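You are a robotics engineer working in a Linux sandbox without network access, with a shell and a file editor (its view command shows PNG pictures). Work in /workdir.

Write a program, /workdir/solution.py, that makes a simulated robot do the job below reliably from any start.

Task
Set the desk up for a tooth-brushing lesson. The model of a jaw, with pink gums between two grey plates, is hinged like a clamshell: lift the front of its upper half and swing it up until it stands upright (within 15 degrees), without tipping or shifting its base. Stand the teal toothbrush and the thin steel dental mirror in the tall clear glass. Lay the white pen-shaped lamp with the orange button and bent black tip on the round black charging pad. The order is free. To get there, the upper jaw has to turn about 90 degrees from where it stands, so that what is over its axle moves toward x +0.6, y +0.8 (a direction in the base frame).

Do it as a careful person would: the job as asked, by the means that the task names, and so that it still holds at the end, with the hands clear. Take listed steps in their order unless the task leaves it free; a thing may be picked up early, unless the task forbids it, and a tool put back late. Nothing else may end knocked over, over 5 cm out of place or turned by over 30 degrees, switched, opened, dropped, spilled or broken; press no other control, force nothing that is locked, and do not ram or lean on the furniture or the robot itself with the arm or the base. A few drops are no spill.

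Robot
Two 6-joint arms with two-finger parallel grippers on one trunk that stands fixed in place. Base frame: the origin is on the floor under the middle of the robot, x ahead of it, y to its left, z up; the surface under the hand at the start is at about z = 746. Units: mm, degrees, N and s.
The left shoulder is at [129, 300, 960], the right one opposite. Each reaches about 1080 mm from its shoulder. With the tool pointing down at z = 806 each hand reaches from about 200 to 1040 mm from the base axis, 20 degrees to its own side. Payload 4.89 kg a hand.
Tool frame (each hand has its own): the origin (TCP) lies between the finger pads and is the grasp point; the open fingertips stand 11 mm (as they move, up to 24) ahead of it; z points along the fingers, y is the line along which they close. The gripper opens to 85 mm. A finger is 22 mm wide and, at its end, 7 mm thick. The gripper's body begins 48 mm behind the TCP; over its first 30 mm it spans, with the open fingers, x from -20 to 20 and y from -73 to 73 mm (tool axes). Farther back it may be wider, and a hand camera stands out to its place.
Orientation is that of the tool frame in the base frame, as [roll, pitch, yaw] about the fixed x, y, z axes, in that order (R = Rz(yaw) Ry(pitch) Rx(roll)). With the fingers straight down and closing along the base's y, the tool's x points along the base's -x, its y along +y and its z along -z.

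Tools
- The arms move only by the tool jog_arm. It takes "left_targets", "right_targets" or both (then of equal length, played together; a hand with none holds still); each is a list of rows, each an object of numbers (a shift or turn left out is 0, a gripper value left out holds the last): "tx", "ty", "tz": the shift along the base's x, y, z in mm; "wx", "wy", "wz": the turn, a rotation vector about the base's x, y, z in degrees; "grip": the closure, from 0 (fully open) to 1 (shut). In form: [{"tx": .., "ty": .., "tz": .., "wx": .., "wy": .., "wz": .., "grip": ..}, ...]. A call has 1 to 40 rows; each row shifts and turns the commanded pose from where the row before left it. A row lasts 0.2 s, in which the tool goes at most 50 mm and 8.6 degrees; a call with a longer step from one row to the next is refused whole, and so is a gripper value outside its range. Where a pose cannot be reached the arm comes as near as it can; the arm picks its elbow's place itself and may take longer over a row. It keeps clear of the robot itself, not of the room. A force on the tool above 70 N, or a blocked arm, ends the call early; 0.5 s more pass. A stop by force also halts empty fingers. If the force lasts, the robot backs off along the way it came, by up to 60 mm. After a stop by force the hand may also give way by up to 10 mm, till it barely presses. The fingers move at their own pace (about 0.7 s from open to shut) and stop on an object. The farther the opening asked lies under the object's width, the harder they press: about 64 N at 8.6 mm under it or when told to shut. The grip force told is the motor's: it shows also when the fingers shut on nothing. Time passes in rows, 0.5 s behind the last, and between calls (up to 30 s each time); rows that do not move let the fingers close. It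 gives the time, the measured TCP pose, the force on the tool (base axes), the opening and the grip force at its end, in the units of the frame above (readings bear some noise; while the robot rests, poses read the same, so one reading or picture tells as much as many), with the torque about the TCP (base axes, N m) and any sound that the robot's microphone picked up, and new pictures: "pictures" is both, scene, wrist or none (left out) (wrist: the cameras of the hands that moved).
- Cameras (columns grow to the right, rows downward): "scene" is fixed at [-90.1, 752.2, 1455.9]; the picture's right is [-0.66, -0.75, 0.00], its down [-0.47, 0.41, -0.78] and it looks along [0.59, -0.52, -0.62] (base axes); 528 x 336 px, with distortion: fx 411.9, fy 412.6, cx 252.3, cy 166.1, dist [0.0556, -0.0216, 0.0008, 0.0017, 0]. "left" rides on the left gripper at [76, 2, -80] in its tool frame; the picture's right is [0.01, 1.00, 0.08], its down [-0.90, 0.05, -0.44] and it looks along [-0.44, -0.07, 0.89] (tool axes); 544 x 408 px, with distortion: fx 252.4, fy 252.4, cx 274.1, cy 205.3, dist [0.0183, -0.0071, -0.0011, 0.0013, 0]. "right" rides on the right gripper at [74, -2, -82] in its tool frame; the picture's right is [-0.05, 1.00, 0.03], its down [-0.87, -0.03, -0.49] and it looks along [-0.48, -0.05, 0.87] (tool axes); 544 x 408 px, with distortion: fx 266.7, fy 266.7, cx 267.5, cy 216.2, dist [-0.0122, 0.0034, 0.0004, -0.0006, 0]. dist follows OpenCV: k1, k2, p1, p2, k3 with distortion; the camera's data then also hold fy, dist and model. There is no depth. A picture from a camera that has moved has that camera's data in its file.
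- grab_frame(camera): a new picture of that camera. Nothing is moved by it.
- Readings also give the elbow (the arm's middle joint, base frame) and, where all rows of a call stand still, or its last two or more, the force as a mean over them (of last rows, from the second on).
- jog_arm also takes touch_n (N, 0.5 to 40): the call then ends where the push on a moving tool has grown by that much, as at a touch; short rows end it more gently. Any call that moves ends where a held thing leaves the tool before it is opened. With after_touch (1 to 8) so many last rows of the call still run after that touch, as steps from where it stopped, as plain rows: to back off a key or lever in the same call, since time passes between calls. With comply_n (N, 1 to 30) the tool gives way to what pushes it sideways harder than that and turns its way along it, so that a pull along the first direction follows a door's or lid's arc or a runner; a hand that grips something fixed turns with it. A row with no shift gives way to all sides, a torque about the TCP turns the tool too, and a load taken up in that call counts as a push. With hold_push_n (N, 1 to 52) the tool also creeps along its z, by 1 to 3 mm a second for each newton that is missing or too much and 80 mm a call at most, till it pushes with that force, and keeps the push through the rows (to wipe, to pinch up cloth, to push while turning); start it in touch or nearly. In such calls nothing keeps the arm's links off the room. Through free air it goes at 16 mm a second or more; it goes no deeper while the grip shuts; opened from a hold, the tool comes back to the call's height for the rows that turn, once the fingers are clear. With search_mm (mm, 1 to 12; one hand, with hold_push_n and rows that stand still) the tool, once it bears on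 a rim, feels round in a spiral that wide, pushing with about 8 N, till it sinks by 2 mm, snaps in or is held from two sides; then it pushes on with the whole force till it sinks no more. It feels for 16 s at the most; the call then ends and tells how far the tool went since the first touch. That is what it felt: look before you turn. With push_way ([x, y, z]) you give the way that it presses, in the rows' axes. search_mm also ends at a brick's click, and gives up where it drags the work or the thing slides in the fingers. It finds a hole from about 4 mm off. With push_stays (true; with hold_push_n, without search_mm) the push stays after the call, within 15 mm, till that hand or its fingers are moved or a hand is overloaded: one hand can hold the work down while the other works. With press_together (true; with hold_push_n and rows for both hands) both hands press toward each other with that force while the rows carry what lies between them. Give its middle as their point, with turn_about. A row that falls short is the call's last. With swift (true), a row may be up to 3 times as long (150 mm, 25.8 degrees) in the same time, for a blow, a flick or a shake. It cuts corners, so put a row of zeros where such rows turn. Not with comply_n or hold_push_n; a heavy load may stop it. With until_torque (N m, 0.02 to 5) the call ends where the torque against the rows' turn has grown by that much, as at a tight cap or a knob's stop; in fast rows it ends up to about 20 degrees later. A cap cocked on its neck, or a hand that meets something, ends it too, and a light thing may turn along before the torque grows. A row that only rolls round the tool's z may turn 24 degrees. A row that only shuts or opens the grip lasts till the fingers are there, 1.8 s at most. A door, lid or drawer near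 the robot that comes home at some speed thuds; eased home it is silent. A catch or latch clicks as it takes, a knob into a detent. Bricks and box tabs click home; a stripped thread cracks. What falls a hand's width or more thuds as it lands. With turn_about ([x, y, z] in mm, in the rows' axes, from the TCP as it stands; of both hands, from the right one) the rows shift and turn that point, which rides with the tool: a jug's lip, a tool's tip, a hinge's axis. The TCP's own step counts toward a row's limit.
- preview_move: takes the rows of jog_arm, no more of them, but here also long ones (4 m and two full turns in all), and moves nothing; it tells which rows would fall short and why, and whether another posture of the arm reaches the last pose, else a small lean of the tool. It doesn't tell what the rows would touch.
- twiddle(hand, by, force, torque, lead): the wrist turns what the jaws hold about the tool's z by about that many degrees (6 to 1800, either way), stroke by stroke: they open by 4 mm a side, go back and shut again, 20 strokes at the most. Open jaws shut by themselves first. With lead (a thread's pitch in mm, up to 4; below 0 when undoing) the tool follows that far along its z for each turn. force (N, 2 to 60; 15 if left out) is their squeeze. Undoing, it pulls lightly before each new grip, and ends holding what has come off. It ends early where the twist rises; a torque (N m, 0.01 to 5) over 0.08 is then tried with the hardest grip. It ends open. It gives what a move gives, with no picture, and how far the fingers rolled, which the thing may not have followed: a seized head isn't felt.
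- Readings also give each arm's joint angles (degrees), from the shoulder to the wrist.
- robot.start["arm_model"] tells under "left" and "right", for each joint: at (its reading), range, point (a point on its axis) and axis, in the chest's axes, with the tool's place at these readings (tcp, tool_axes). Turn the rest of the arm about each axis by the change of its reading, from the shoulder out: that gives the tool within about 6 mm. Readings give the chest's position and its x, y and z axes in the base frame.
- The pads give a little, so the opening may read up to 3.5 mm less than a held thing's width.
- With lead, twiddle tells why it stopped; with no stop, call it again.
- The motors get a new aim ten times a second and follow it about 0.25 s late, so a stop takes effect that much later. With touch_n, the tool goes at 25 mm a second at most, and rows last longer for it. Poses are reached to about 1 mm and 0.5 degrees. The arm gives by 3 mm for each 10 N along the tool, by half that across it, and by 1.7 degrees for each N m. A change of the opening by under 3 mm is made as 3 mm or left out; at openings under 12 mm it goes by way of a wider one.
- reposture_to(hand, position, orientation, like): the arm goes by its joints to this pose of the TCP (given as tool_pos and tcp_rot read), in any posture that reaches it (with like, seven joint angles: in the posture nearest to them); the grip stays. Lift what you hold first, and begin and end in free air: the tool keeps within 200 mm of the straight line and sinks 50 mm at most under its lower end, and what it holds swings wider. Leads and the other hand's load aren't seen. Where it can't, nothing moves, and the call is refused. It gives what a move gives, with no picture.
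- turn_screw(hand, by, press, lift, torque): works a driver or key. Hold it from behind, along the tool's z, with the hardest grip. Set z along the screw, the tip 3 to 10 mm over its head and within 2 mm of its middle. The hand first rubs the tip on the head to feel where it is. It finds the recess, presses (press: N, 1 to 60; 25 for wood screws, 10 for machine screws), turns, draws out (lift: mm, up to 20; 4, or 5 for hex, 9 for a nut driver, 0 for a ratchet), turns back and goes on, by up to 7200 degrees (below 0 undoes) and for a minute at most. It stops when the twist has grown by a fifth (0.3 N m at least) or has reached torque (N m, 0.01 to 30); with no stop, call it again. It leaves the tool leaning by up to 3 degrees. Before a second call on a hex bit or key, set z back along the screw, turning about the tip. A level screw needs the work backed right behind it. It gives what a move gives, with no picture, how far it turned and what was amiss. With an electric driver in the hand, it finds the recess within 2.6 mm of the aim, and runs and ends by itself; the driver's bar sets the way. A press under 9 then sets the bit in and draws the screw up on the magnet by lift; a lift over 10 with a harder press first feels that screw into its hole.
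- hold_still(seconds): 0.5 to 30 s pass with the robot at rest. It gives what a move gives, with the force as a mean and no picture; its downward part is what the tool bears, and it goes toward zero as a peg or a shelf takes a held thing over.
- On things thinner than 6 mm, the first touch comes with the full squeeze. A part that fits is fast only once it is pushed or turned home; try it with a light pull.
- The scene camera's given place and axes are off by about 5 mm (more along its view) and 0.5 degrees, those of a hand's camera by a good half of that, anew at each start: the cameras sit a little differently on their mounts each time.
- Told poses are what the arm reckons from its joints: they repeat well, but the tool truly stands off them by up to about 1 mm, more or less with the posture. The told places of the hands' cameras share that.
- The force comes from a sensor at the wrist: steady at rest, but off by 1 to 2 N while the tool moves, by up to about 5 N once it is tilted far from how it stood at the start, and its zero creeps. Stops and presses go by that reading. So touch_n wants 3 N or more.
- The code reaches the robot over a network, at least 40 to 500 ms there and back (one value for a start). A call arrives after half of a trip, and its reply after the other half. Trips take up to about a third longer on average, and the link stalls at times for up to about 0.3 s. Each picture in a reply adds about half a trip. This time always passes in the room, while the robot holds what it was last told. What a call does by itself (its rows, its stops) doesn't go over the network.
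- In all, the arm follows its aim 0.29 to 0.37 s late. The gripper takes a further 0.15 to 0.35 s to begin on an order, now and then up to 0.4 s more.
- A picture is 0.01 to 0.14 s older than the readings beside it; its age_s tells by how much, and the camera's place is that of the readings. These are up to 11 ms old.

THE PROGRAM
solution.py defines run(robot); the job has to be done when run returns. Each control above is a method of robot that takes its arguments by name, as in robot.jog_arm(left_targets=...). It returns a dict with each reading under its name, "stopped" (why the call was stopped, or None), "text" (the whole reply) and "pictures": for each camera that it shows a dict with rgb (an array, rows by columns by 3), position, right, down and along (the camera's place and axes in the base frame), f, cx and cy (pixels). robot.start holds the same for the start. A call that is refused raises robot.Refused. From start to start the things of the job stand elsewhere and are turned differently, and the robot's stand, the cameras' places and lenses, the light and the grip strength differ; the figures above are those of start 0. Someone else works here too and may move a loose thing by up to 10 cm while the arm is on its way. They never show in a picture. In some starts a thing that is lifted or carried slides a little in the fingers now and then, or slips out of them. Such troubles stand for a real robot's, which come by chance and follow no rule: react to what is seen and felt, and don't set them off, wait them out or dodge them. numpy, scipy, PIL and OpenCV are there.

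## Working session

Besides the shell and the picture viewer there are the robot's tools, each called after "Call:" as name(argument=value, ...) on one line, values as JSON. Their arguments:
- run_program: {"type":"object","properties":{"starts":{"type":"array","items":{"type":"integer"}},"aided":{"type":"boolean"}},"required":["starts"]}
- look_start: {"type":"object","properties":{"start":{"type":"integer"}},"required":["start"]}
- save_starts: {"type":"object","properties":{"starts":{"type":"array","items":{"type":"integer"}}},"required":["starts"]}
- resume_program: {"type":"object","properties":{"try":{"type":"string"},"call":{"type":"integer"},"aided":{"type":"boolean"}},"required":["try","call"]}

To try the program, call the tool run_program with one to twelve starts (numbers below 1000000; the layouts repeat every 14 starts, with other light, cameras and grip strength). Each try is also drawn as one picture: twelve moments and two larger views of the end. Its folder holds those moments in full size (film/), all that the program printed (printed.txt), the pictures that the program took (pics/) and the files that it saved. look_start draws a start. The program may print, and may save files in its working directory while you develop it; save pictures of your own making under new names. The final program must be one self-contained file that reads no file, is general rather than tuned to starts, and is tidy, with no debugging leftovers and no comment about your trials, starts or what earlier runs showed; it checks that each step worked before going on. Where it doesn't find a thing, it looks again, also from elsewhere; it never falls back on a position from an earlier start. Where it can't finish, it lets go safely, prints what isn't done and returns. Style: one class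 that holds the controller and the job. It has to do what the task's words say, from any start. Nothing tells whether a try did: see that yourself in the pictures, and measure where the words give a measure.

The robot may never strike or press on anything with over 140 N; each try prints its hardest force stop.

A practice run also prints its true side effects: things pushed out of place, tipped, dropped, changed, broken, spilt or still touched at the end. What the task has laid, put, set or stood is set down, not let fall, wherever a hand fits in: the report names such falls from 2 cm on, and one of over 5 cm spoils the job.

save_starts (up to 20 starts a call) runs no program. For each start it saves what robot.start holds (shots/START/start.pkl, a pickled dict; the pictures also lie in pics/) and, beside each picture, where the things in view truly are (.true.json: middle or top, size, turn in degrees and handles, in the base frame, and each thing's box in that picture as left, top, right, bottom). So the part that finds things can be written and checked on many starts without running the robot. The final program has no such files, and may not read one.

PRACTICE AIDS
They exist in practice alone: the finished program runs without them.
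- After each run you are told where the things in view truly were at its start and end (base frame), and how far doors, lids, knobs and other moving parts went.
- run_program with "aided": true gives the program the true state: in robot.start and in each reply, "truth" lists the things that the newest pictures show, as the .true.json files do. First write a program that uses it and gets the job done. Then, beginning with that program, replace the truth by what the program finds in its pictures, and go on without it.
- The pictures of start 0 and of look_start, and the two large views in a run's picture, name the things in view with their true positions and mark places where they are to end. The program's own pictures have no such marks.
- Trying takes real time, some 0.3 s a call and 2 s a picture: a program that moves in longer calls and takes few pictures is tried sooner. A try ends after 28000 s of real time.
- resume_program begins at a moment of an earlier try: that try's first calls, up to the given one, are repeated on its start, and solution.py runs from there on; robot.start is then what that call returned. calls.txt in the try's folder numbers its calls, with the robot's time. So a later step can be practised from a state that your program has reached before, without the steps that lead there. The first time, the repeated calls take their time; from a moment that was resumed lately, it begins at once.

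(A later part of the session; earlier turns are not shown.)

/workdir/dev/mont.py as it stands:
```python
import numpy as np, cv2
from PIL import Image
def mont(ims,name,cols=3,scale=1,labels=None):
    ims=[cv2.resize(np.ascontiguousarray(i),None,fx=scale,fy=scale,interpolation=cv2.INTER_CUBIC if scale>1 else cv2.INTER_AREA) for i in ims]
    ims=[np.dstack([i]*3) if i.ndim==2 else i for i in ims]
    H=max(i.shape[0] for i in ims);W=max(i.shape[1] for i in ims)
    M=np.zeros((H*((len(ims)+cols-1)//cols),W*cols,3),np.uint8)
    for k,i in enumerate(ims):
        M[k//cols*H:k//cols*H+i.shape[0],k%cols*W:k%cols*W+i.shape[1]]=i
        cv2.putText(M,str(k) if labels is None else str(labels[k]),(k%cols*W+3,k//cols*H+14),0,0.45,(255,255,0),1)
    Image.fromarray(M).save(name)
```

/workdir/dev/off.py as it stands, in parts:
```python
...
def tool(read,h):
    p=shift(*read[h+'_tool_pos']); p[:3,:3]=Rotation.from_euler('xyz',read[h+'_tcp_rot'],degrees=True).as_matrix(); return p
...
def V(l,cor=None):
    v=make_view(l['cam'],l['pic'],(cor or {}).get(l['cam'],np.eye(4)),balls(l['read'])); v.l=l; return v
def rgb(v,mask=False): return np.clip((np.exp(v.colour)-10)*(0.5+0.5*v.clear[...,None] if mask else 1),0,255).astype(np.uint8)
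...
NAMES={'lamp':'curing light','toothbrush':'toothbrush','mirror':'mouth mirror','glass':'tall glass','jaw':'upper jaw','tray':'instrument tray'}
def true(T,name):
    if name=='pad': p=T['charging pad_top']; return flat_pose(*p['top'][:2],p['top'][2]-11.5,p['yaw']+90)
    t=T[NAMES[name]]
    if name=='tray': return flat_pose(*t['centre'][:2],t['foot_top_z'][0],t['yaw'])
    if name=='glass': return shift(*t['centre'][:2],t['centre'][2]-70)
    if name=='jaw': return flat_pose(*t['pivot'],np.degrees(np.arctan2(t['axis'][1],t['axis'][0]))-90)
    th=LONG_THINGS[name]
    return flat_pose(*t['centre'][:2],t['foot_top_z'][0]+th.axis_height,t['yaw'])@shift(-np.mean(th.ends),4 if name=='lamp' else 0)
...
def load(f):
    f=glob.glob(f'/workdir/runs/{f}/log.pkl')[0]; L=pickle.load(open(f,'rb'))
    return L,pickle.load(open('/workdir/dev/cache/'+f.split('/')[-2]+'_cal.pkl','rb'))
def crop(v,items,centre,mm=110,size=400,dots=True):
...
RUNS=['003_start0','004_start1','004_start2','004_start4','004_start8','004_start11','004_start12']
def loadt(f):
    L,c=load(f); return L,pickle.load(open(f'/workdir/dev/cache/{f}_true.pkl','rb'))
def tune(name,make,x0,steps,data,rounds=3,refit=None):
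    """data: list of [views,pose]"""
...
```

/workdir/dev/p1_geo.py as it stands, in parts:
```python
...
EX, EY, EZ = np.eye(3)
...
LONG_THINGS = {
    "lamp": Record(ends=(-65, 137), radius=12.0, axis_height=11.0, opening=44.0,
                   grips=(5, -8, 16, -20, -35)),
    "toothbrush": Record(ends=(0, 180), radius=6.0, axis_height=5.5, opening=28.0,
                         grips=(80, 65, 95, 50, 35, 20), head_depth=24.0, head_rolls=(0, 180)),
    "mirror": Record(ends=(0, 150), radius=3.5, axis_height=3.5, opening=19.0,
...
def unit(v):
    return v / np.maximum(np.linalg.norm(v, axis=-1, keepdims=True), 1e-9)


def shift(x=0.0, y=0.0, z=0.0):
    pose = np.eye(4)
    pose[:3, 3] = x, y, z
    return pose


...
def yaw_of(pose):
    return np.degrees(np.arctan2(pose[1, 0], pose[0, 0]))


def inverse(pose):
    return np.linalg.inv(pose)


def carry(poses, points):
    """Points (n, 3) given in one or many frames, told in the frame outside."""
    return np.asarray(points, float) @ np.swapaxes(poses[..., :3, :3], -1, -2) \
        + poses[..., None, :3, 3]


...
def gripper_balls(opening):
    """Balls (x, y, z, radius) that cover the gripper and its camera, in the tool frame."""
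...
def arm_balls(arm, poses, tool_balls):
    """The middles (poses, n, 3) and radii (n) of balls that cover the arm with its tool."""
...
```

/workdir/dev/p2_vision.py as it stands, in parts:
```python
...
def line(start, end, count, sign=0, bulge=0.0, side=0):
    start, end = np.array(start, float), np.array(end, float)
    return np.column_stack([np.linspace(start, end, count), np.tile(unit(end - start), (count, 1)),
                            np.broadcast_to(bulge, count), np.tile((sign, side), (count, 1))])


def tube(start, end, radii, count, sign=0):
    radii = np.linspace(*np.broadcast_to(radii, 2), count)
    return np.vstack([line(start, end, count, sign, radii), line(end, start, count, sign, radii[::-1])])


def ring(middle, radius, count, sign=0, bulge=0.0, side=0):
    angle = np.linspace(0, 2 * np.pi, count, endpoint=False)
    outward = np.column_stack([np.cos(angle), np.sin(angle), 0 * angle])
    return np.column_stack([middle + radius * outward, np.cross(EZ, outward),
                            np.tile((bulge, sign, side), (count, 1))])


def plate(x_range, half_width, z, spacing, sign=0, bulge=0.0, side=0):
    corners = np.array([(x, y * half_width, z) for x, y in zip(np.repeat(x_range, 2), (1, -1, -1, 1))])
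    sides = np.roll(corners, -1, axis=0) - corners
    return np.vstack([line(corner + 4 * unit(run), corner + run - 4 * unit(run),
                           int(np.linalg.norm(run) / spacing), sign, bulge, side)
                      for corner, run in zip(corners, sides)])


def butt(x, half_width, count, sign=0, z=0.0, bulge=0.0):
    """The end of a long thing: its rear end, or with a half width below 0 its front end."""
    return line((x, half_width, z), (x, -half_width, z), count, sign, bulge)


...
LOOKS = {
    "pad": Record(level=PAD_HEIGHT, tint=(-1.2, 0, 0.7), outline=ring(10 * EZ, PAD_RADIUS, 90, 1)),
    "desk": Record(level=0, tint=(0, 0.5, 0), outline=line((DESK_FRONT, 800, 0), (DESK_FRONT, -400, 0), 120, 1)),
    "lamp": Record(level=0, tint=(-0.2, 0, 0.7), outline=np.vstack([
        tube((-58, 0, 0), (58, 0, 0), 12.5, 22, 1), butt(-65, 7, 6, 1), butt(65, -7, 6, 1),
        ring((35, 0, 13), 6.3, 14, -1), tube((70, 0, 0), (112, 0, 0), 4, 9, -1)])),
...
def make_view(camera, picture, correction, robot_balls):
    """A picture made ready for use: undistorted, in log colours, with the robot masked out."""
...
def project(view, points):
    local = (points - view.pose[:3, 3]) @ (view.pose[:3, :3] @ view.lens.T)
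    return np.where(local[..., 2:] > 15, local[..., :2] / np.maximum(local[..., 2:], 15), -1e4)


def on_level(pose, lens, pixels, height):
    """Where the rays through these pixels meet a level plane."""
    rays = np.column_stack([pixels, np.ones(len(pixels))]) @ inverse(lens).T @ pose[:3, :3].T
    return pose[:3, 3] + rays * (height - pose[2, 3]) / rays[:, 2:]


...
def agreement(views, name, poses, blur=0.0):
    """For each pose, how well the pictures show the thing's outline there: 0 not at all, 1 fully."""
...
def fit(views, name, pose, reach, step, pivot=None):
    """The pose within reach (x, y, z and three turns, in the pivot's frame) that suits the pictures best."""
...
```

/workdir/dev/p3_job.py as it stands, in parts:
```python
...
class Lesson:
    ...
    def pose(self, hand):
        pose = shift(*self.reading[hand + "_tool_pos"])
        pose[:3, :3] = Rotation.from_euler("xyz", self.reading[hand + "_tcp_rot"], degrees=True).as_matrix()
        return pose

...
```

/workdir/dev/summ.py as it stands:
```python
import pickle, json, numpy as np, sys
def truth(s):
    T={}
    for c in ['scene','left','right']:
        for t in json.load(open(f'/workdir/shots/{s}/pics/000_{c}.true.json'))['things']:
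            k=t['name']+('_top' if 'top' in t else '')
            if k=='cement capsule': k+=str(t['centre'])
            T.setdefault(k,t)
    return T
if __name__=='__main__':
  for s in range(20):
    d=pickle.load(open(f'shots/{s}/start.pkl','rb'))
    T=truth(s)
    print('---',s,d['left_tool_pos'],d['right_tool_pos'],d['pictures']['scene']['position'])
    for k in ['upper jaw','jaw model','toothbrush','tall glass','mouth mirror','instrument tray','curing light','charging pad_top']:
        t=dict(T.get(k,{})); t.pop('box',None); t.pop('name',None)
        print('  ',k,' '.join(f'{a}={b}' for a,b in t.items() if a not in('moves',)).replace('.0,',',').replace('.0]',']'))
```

Call:
run_program(starts=[0], aided=true)

```text
start 0: the program ran to its end; ended at 7 s after 8 calls; force stops 1, the hardest at 88 N; side effects: none; picture: runs/005_start0/film.png
truly, at the start (base frame, mm): upper jaw middle [460.0, 198.0, 793.0], turned to -0.0 degrees (shut 0.0, open 95.0); toothbrush middle [406.0, 385.0, 753.0], turned 156.0 degrees; tall glass middle [639.0, 174.0, 816.0], turned 39.0 degrees; mouth mirror middle [433.0, 570.0, 753.0], turned 96.0 degrees; curing light middle [611.0, 65.0, 757.0], turned -3.0 degrees; charging pad top [539.0, -119.0, 757.0], turned -84.0 degrees; curing light button middle [610.0, 69.0, 769.0], slid to -0.0 (shut 0.0, open 2.0); charging pad middle [539.0, -119.0, 751.0], turned -84.0 degrees; sterilising start button middle [730.0, 497.0, 853.0], slid to -0.0 (shut 0.0, open 2.0); cement capsule middle [585.0, 471.0, 753.0], turned 147.0 degrees; instrument tray middle [406.0, 581.0, 753.0], turned -162.0 degrees; cement capsule middle [524.0, 394.0, 753.0], turned 159.0 degrees; mixing time dial middle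 [693.0, 383.0, 815.0], turned to -50.0 degrees (shut -50.0, open 50.0); jaw model middle [466.0, 205.0, 771.0], turned -37.0 degrees; bath lid middle [568.0, -388.0, 941.0], turned -84.0 degrees; cement capsule middle [597.0, 366.0, 753.0], turned -168.0 degrees
truly, at the end (base frame, mm): upper jaw middle [460.0, 198.0, 793.0], turned to -0.0 degrees (shut 0.0, open 95.0); toothbrush middle [406.0, 385.0, 753.0], turned 156.0 degrees; tall glass middle [639.0, 174.0, 816.0], turned 39.0 degrees; mouth mirror middle [433.0, 570.0, 753.0], turned 96.0 degrees; curing light middle [611.0, 65.0, 757.0], turned -3.0 degrees; charging pad top [539.0, -119.0, 757.0], turned -84.0 degrees; charging pad middle [539.0, -119.0, 751.0], turned -84.0 degrees; curing light button middle [610.0, 69.0, 769.0], slid to -0.0 (shut 0.0, open 2.0); jaw model middle [466.0, 205.0, 771.0], turned -37.0 degrees; bath lid middle [568.0, -388.0, 941.0], turned -84.0 degrees; mixer start button middle [706.0, 289.0, 810.0], slid to -0.0 (shut 0.0, open 2.0); cement capsule middle [569.0, 297.0, 753.0], turned -168.0 degrees
truly, parts that move: upper jaw turns from 0 (shut) to 95 (open) degrees: -0 at the start, -0 to -0 on the way, -0 at the end; curing light button slides from 0 (shut) to 2 (open) mm: -0 at the start, -0 to -0 on the way, -0 at the end; sterilising start button slides from 0 (shut) to 2 (open) mm: -0 at the start, -0 to -0 on the way, -0 at the end; mixing time dial turns from -50 (shut) to 50 (open) degrees: -50 at the start, -50 to -50 on the way, -50 at the end; mixer start button slides from 0 (shut) to 2 (open) mm: -0 at the start, -0 to -0 on the way, -0 at the end
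ntre': [585.0, 471.0, 753.0], 'size': [31.0, 14.0, 14.0], 'yaw': 147.0, 'tilt': 0, 'foot_top_z': [746.0, 760.0]}, {'name': 'instrument tray', 'centre': [406.0, 581.0, 753.0], 'size': [120.0, 200.0, 14.0], 'yaw': -162.0, 'tilt': 0, 'foot_top_z': [746.0, 760.0]}, {'name': 'cement capsule', 'centre': [524.0, 394.0, 753.0], 'size': [31.0, 14.0, 14.0], 'yaw': 159.0, 'tilt': 0, 'foot_top_z': [746.0, 760.0]}, {'name': 'mixing time dial', 'centre': [693.0, 383.0, 815.0], 'handles': [[691.0, 383.0, 817.0]], 'moves': 'turns', 'axis': [0.63, 0.06, -0.77], 'pivot': [698.0, 383.0, 808.0], 'now': -50.0, 'shut_open': [-50.0, 50.0]}, {'name': 'jaw model', 'centre': [466.0, 205.0, 771.0], 'size': [84.0, 101.0, 50.0], 'yaw': -37.0, 'tilt': 0, 'foot_top_z': [746.0, 796.0]}, {'name': 'bath lid', 'centre': [568.0, -388.0, 941.0], 'size': [262.0, 168.0, 31.0], 'yaw': -84.0, 'tilt': 0, 'foot_top_z': [926.0, 957.0], 'handles': [[568.0, -388.0, 952.0]]}, {'name': 'cement capsule', 'centre': [597.0, 366.0, 753.0], 'size': [31.0, 14.0, 14.0], 'yaw': -168.0, 'tilt': 0, 'foot_top_z': [746.0, 760.0]}]}
stopped in row 11 (left hand): the force on the tool passed its limit at 88 N (the readings are from after the stop) (hand on the other arm); the commanded pose is now the measured one time: 4.6
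left_tool_pos: [479.3, 106.6, 1135.6]
left_tcp_rot: [-178.9, -0.2, 179.8]
left_contact_force: [-0.7, 2.8, 0.6]
left_moment: [-0.22, -0.03, -0.05]
left_grip_width: 84.7
left_gripper_force: 0.9
left_joint angles: [21.4, 1.6, 0.0, 89.5, 91.3, 88.9, 21.2]
left_elbow: [67.9, 408.9, 1385.0]
left hand out of reach, approached as far as the arm can: row 10 (row 10: the arm would meet the other arm; short by 10.0 mm and 0.0 degrees)
right_tool_pos: [477.3, -32.3, 1104.4]
right_tcp_rot: [176.0, 0.0, -179.9]
right_contact_force: [0.1, -2.7, 0.4]
right_moment: [0.15, -0.04, -0.07]
right_grip_width: 85.1
right_gripper_force: 0.0
right_joint angles: [27.7, 7.0, 0.0, 88.8, 97.7, 86.5, 27.7]
right_elbow: [103.0, -390.1, 1382.0]
left joints allow a turn about the tool's z of: [190.0, -150.0]
chest position: [0.1, 0.3, 959.9]
chest axes: [[1.0, 0.0, -0.0001], [0.0, 1.0, -0.0002], [0.0001, 0.0002, 1.0]]
stops so far: 1, the hardest at 88 N
stopped in row 11 (left hand): the force on the tool passed its limit at 88 N (the readings are from after the stop) (hand on the other arm); the commanded pose is now the measured one
None [479.2, 127.2, 1135.8]
dict_keys(['stopped', 'text', 'taken', 'truth', 'pictures']) taken
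```

```bash
cd /workdir && python - <<'E'
import re
for l in open('runs/005_start0/printed.txt').read().split('\n')[:5]:
    print(re.sub(r"'truth': .*","",l)[:900]); print()
E
cd dev; cat > t7.py <<'E'
from off import *
ims=[]
for s in range(14):
    d=pickle.load(open(f'../shots/{s}/start.pkl','rb')); ims.append(d['pictures']['scene']['rgb'])
mont(ims,'/tmp/a.png',4,0.8)
E
python t7.py; cat room.py | head -30
```

```text
{'stopped': None, 'text': 'every row is in reach', 'every row is in reach': '', 

{'stopped': None, 'text': 'left hand would fall short: row 10, 11, 12 (row 10: the arm would meet the other arm; short by 10.0 mm and 0.0 degrees; no clear posture reaches the last pose from here; it does with the tool turned by [-21.0, 21.0, 0.0] degrees about the base axes)', 'left hand would fall short': 'row 10, 11, 12 (row 10: the arm would meet the other arm; short by 10.0 mm and 0.0 degrees; no clear posture reaches the last pose from here; it does with the tool turned by [-21.0, 21.0, 0.0] degrees about the base axes)', 

{'stopped': None, 'text': 'left hand would fall short: row 9, 10, 11, 12, 13, 14, 15, 16, 17, 18 (row 9: joint 3 at its end (1 is at the shoulder); short by 11.0 mm and 0.0 degrees; no clear posture reaches the last pose from here)', 'left hand would fall short': 'row 9, 10, 11, 12, 13, 14, 15, 16, 17, 18 (row 9: joint 3 at its end (1 is at the shoulder); short by 11.0 mm and 0.0 degrees; no clear posture reaches the last pose from here)', 

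REF the rows must be a list of 1 to 40 entries

{'stopped': None, 'text': "right hand would fall short: row 12, 13, 14 (row 12: the arm would meet the robot's body; short by 9.0 mm and 0.0 degrees; no clear posture reaches the last pose from here)", 'right hand would fall short': "row 12, 13, 14 (row 12: the arm would meet the robot's body; short by 9.0 mm and 0.0 degrees; no clear posture reaches the last pose from here)", 

import pickle, numpy as np, cv2, itertools
from summ import truth
from cam import *
from mont import mont
def desk(s):
    T=truth(s); p=T['charging pad_top']; a=np.radians(p['yaw']+90)
    R=np.array([[np.cos(a),-np.sin(a),0],[np.sin(a),np.cos(a),0],[0,0,1]])
    return np.array(p['top'])-[0,0,11.5],R
BOX={'desk':((-180,-420,-30),(380,820,0)),'ster':((165,565,0),(370,795,110)),'mixer':((170,355,0),(360,530,130)),'wax':((205,200,0),(325,290,85)),
 'bath':((-140,-360,0),(135,-180,200)),'counter':((-220,860,-100),(400,1400,160)),'micro':((0,900,160),(380,1400,450)),'shelf':((180,-300,640),(400,750,670)),'lamp':((200,-330,0),(350,-170,500))}
def draw(c,s):
    o,R=desk(s); im=c.rgb.copy()
    for k,(a,b) in BOX.items():
        V=np.array(list(itertools.product(*zip(a,b))),float)
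        for i in range(8):
            for j in range(i):
                if bin(i^j).count('1')==1:
                    P=np.linspace(V[i],V[j],60)@R.T+o
                    q=(P-c.C)@c.R.T; P=P[(q[:,2]>30)&(np.hypot(q[:,0],q[:,1])<1.5*q[:,2])]
                    if len(P)>1: cv2.polylines(im,[c.proj(P).astype(np.int32)],False,(0,255,255),1)
    return im
if __name__=='__main__':
    L=pickle.load(open('../runs/002_start0/explore0.pkl','rb'))
    S=lambda s,c:Cam(pickle.load(open(f'../shots/{s}/start.pkl','rb'))['pictures'][c])
    mont([draw(Cam(L[i]['pic']),0) for i in(16,17,19)]+[draw(S(s,c),s) for s,c in[(4,'scene'),(18,'scene'),(9,'scene'),(9,'left'),(1,'right'),(10,'scene')]],'a.png')
```

View /tmp/a.png

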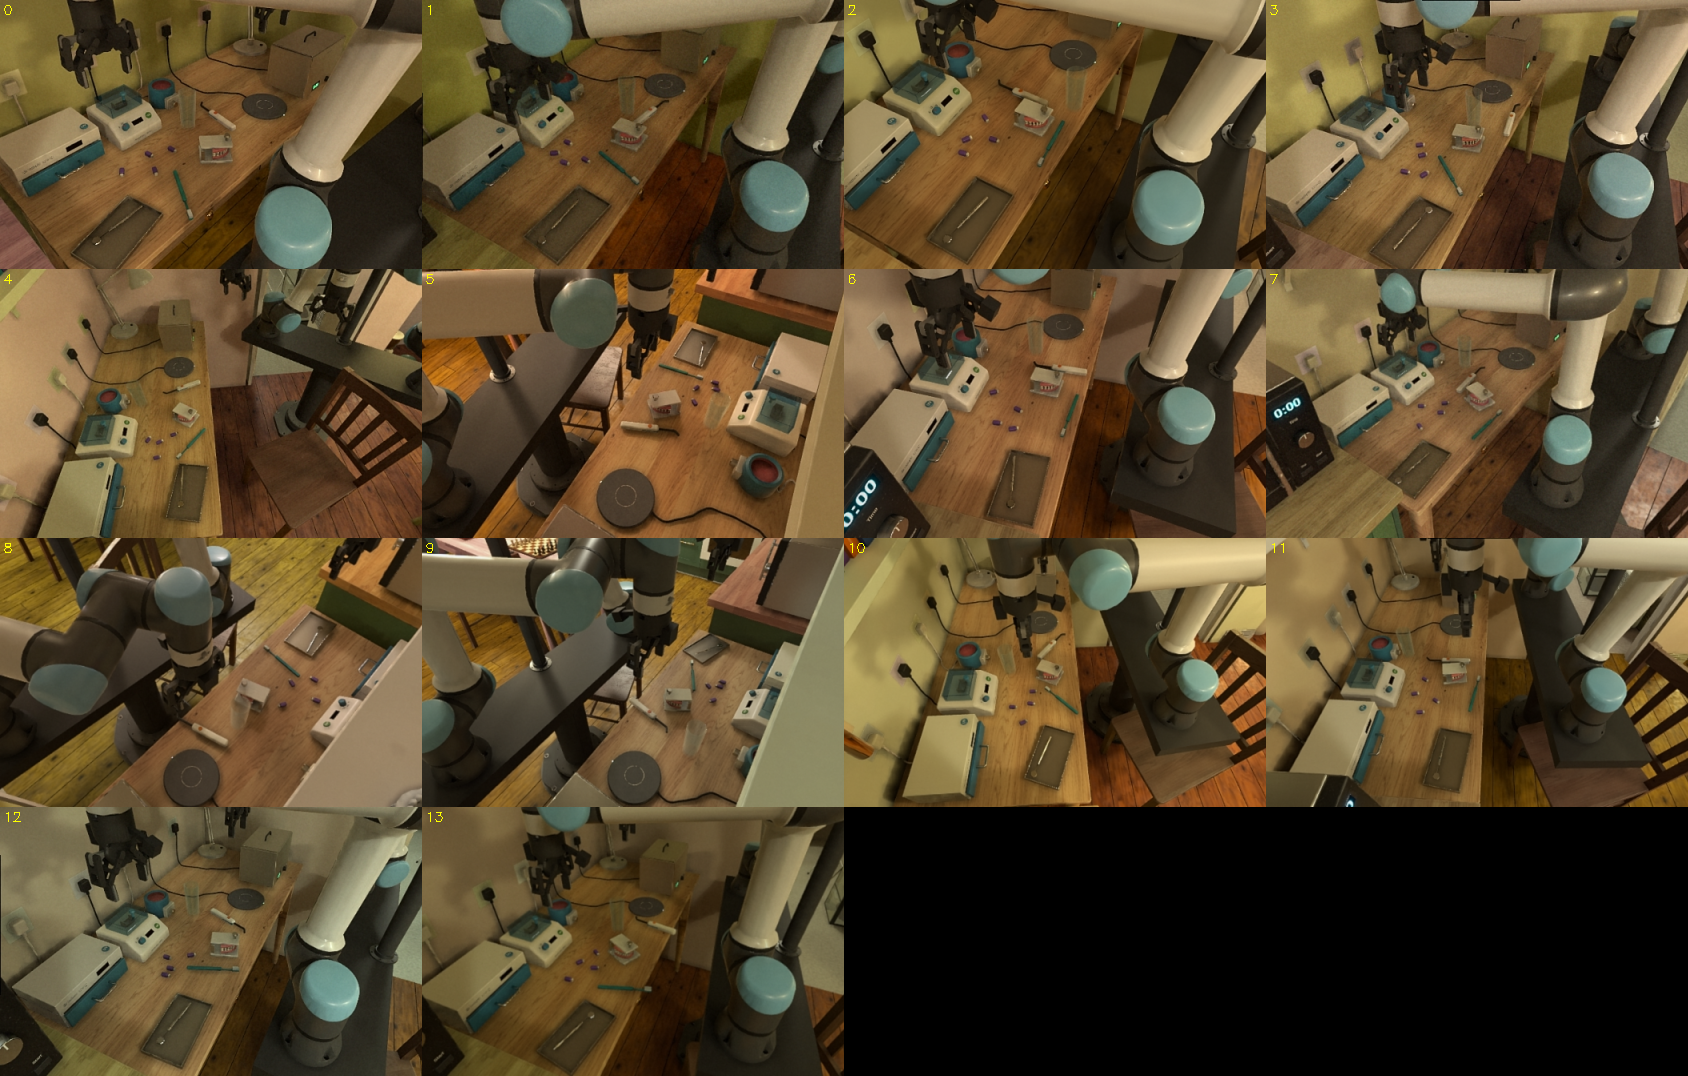

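```bash
cd /workdir/dev && cat > t8.py <<'E'
from off import *
from summ import truth
def SV(s,c='scene'):
    d=pickle.load(open(f'../shots/{s}/start.pkl','rb')); return make_view(c,d['pictures'][c],np.eye(4),[]),true(truth(s),'pad')
def box(im,v,T,a,b,col):
    C=np.array(list(product(*zip(a,b))),float)
    for i in range(8):
        for j in range(i):
            if bin(i^j).count('1')==1:
                P=project(v,carry(T,np.linspace(C[i],C[j],60))); P=P[np.abs(P).max(1)<2000]
                if len(P)>1: cv2.polylines(im,[P.astype(np.int32)],False,col,1)
v,d=SV(4)
for z in(860,900,940,980): print(z,carry(inverse(d),on_level(v.pose,v.lens,np.array([[432,122],[527,186]]),z)).ravel())
for z in(780,797,815): print(z,on_level(v.pose,v.lens,np.array([[303,78],[527,163]]),z).ravel())
for s in (4,10,11,5,0): print(s,inverse(SV(s)[1])[:3,3],yaw_of(inverse(SV(s)[1])))
ims=[]
for s in (4,18,10,11,5,9,6,7,13):
    v,d=SV(s); im=rgb(v)
    box(im,v,np.eye(4),(-90,-560,760),(150,560,797),(0,255,255))
    box(im,v,d,(-900,330,-300),(-520,700,160),(255,255,0))
    ims.append(im)
mont(ims,'/tmp/a.png',3)
E
python t8.py
```

```text
860 [ -855.    194.2   105.5 -1035.5   524.8   105.5]
900 [-819.4  233.4  145.5 -990.6  547.   145.5]
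940 [-783.7  272.6  185.5 -945.8  569.3  185.5]
980 [-748.1  311.7  225.5 -900.9  591.6  225.5]
780 [ 133.3 -559.   780.   123.7  459.9  780. ]
797 [ 155.  -547.2  797.   145.7  451.6  797. ]
815 [ 178.  -534.8  815.   168.9  442.9  815. ]
4 [-922.4  -11.9 -754.5] 50.0
10 [-507.   133.2 -742.5] 6.999999999999999
11 [-518.7  142.6 -746.5] 5.999999999999999
5 [-517.4  158.8 -745.5] 5.999999999999999
0 [-523.6  174.7 -745.5] -5.999999999999999
```

View /tmp/a.png

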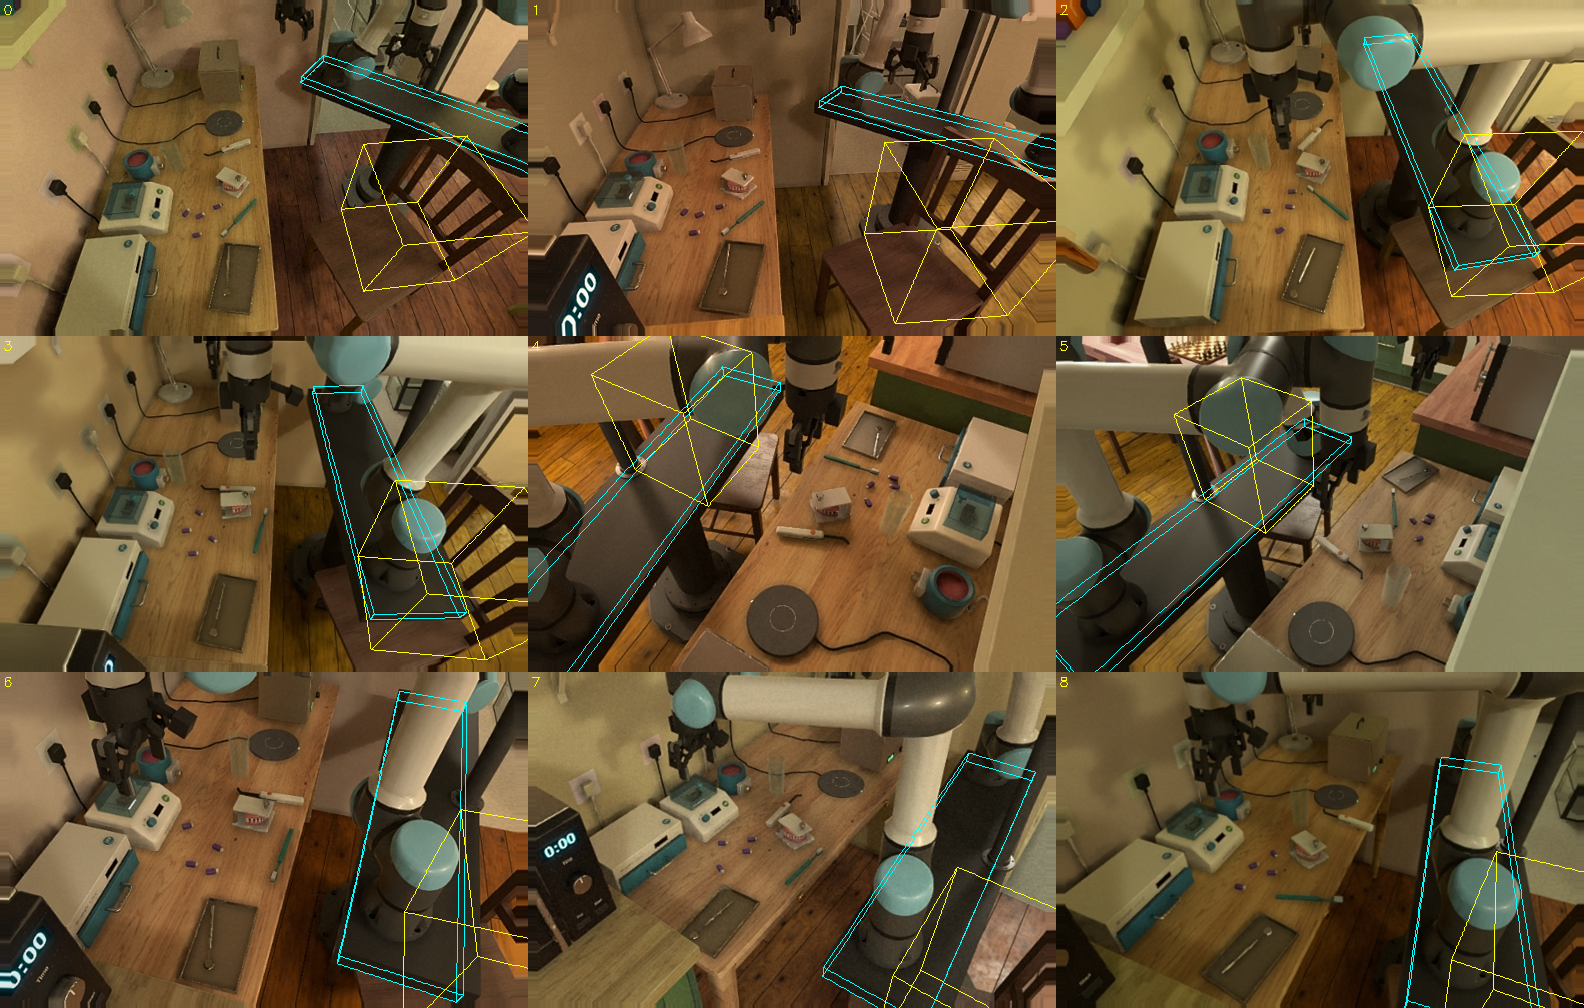

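```bash
cd /workdir/dev && cat > t9.py <<'E'
exec(open('t8.py').read().split('v,d=SV(4)')[0])
A=np.zeros((3,3));b=np.zeros(3)
for s,px in((4,(432,122)),(18,(419,128)),(10,(477,103)),(11,(468,110))):
    v,d=SV(s); P=inverse(d)@v.pose; r=unit(P[:3,:3]@inverse(v.lens)@(*px,1)); M=np.eye(3)-np.outer(r,r); A+=M; b+=M@P[:3,3]
    print(s,[on_level(P,v.lens,np.array([px]),z)[0] for z in (160,200,240)])
print(np.linalg.solve(A,b))
L,c=load('004_start4'); l=L[38]; P=tool(l['read'],'left'); P[:3,3]=[669.0, -423.2, 856.2]
m,r=arm_balls(ARMS['left'],P[None],gripper_balls(10)[:1]); print(np.c_[carry(inverse(true(l['T'],'pad')),m[0]),r][-12:])
E
python t9.py
```

```text
4 [array([-806.5,  247.6,  160. ]), array([-770.8,  286.8,  200. ]), array([-735.2,  325.9,  240. ])]
18 [array([-772.6,  252.4,  160. ]), array([-725.5,  319.1,  200. ]), array([-678.3,  385.7,  240. ])]
10 [array([-797.4,  193.8,  160. ]), array([-757.8,  236.9,  200. ]), array([-718.2,  280. ,  240. ])]
11 [array([-798.3,  144.4,  160. ]), array([-760.8,  196.2,  200. ]), array([-723.3,  247.9,  240. ])]
[-775.7  231.7  179.2]
[[ -741.1   408.8   238.5    56. ]
 [ -793.7   397.    253.6    56. ]
 [ -793.7   397.    253.6    75. ]
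 [ -776.3   319.9   253.6    75. ]
 [ -758.9   242.8   253.6    75. ]
 [ -763.3   262.3   253.6    68. ]
 [ -832.    246.9   245.6    68. ]
 [ -900.6   231.4   237.6    68. ]
 [ -969.3   215.9   229.6    68. ]
 [-1037.9   200.4   221.5    68. ]
 [-1106.6   184.9   213.5    68. ]
 [-1175.2   169.5   205.5    68. ]]
```

```bash
cd /workdir/dev && cat > t10.py <<'E'
from off import *
name=sys.argv[1]; ims=[];lab=[]
if len(sys.argv)>3: LOOKS['mirror'].outline[:,7]=0
for f in sys.argv[2].split(','):
    L,c=load('00*_start'+f); ls=[l for l in L if l['tag']=='load '+name][:6]
    for grp in (ls[1:3],ls[3:5],ls[5:6]):
        if not grp: continue
        vs=[V(l,c.corrections) for l in grp]; h=grp[0]['cam']; P=tool(grp[0]['read'],h); p=P@grp[0]['loads'][h][1]
        piv=P@shift(z=15); t=time.time()
        r=fit(vs,name,p,(6,0,6,0,12,0),(2,1,2,1,1.5,1),piv)
        r=fit(vs,name,r.pose,(1,1,1,0,1,1),(1,1,1,1,1,1)) if len(vs)>1 else r
        d=carry(inverse(P)@r.pose,np.outer(LONG_THINGS[name].ends,EX))-carry(inverse(P)@p,np.outer(LONG_THINGS[name].ends,EX))
        print(f,len(vs),round(r.score,2),d.ravel(),'true c',carry(inverse(r.pose),[grp[-1]['T'][NAMES[name]]['centre']])[0],round(time.time()-t,1))
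        for v in vs:
            ims.append(crop(v,[(name,r.pose)],carry(p,[(85,0,0)])[0],85,330)); lab.append(f"{f} {agreement([v],name,r.pose[None])[0]:.2f}")
mont(ims,'/tmp/a.png',5,1,lab)
E
python t10.py mirror 0,8,11,12 u
```

```text
0 2 0.51 [-1.3  1.3 -0.8 -1.4  1.2  1.1] true c [75.7  0.8 -0.7] 0.3
0 2 0.44 [ 0.9 -2.5  5.5  2.5 -1.6  5.5] true c [80.   1.1 -0.9] 0.3
0 1 0.41 [-37.4   0.  -11.6  -3.2   0.   -7.7] true c [ 69.7 -22.5  -2.2] 0.1
8 2 0.48 [ 0.6 -0.7 -8.1 -0.5 -0.1 10.3] true c [75.  -1.2 -1.3] 0.3
8 2 0.38 [ 0.3 -5.  -5.9 -1.6  0.2 -5.8] true c [69.5 -1.2 -1.1] 0.3
8 1 0.39 [-39.4  -0.  -10.7  -4.4  -0.   -6.6] true c [ 71.5 -24.3  -3.3] 0.1
11 2 0.52 [-0.7 -1.8  0.5 -0.8  1.3 -0.8] true c [75.8 -0.5  0.9] 0.3
11 2 0.5 [-1.4 -2.6 -0.9 -0.1 -1.6 -0.9] true c [74.4 -1.   0.5] 0.2
11 1 0.42 [-23.9  -0.   -9.1  -5.1  -0.   -7.9] true c [ 68.2 -15.6  -1.6] 0.1
12 2 0.39 [-1.3 -0.1 -1.2 -1.3 -1.7 -0.9] true c [72.3  0.7 -0.5] 0.3
12 2 0.49 [-1.6 -2.8  0.4 -1.4  2.4  0.5] true c [74.4 -0.5 -0.6] 0.3
12 1 0.36 [-0.5 -0.  -7.8 -5.6 -0.  -7.7] true c [66.1 -1.5  0. ] 0.1
```

View /tmp/a.png

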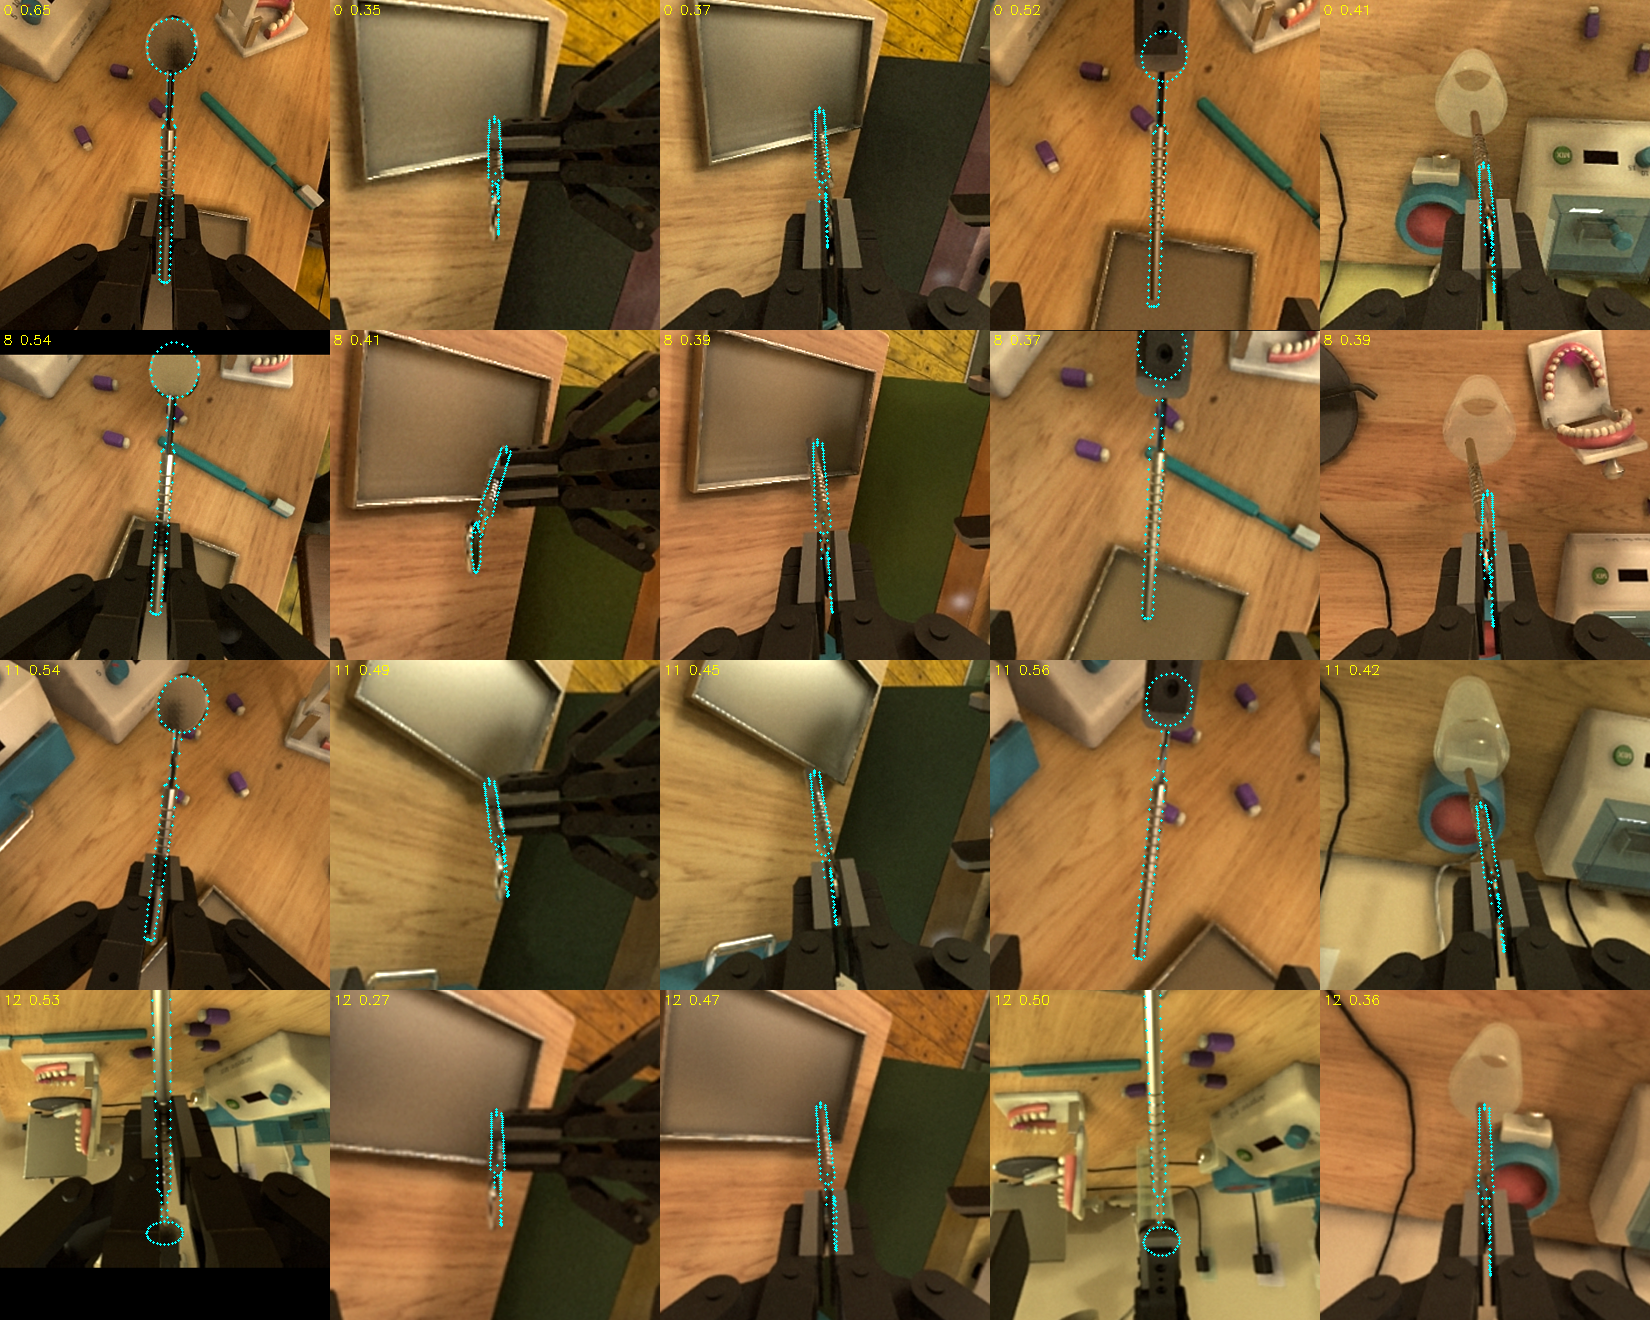

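```bash
cd /workdir/dev && cat > t11.py <<'E'
from off import *
def dat(name,tags=None):
    data=[]
    for f in RUNS:
        L,c=loadt(f); ls=[l for l in L if l['tag'] in('locate '+name,)][:1]
        if not ls: continue
        p=true(ls[0]['T'],name); ls+=[l for l in L if l['tag'] in('survey','locate jaw','locate glass','confirm '+name) and np.allclose(true(l['T'],name),p) and NAMES[name] in l['fresh'] and np.linalg.norm(np.array(l['pic']['position'])-p[:3,3])<380]
        vs=[V(l,c.corrections) for l in ls]; data.append([vs,fit(vs,name,p,*R).pose])
    return data
R=((1,1,0,0,0,1),(1,1,0,0,0,1))
def T(name,label,*a):
    print(name,label); o=LOOKS[name].outline; tune(name,*a,d,rounds=2); LOOKS[name].outline=o
d=dat('toothbrush')
T('toothbrush','handle',lambda z,r:tube((6,0,z),(114,0,z),r,24,1),(0,6.3),[.3]*2)
T('toothbrush','neck',lambda z,r:tube((124,0,z),(150,0,z),r,9,1),(-2,3),[.3]*2)
T('toothbrush','butt',lambda x,b:butt(x,3,5,1,0,b),(2,2),[.5]*2)
T('toothbrush','shoulder',lambda x:butt(x,-4.5,2,1),(120,),[.5])
T('toothbrush','head',lambda z,r:tube((158,0,z),(177,0,z),r,9,1),(0,6),[.5]*2)
T('toothbrush','bristle top',lambda a,b,w,z:plate((a,b),w,z,3),(156,178,5,9.5),[.5]*4)
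d=dat('lamp')
T('lamp','body',lambda w,z,r:np.vstack([line((-56,-w,z),(56,-w,z),22,1,r),line((56,w,z),(-56,w,z),22,1,r)]),(2,0,10.5),[.4]*3)
T('lamp','rear',lambda x,b:butt(x,6,5,1,0,b),(-60,5),[.5]*2)
T('lamp','front',lambda x,b:butt(x,-6,5,1,0,b),(60,5),[.5]*2)
T('lamp','button',lambda x,z,r:ring((x,0,z),r,14,-1),(35,13,6.3),[.4]*3)
T('lamp','tip',lambda y,z,r:tube((70,y,z),(112,y,z),r,9,-1),(0,0,4),[.4]*3)
d=dat('mirror')
T('mirror','handle',lambda z,r:tube((2,0,z),(106,0,z),r,24,1),(0,3.3),[.2]*2)
T('mirror','disc',lambda x,z,r:ring((x,0,z),r,28,1),(139.5,1,10),[.3]*3)
T('mirror','butt',lambda x,b:butt(x,2,5,1,0,b),(1,1),[.4]*2)
d=dat('jaw')
def gum(x,a,b,z):
    t=np.radians(np.linspace(100,260,24)); return np.column_stack([x+a*np.cos(t),b*np.sin(t),z+0*t,unit(np.column_stack([-a*np.sin(t),b*np.cos(t),0*t])),np.tile((0,-1,1),(24,1))])
T('jaw','gum',gum,(-30,50,37,-37),[1]*4)
T('jaw','gum end',lambda x,y:np.vstack([line((x,-y,-36),(x,-y,-28),4,0),line((x,y,-36),(x,y,-28),4,0),line((x,-y,-12),(x,-y,-4),4,0),line((x,y,-12),(x,y,-4),4,0)]),(-30,36),[1]*2)
E
python t11.py
```

```text
toothbrush handle
[0.6 5.7] 0.817
[0.3 6. ] 0.819
toothbrush neck
[-2.9  3. ] 0.8
[-2.8  2.7] 0.803
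toothbrush butt
[2. 2.] 0.742
[2. 2.] 0.742
toothbrush shoulder
[120.] 0.286
[120.] 0.286
toothbrush head
[-1.   6.5] 0.482
[0.2 6.8] 0.487
toothbrush bristle top
[156.5 178.    5.    9. ] 0.706
[156.8 178.2   4.8   9.2] 0.712
lamp body
[ 1.6  2.  10.5] 0.855
[ 1.6  1.6 10.7] 0.863
lamp rear
[-60.5   5. ] 0.666
[-60.5   5. ] 0.666
lamp front
[59.5  5. ] 0.686
[59.8  5.2] 0.716
lamp button
[35.  12.6  6.7] 0.881
[35.  12.4  6.7] 0.882
lamp tip
[ 0.  -0.4  4. ] 0.662
[ 0.  -0.4  3.8] 0.682
mirror handle
[-1.   3.3] 0.659
[-1.1  3.3] 0.659
mirror disc
[140.1  -2.3  10. ] 0.401
[140.3  -2.8  10. ] 0.404
mirror butt
[1. 1.] 0.419
[1. 1.] 0.419
jaw gum
[-32.  52.  35. -32.] 0.498
[-31.5  52.   35.  -32. ] 0.502
jaw gum end
[-28.  29.] 0.158
[-28.5  29. ] 0.176
```

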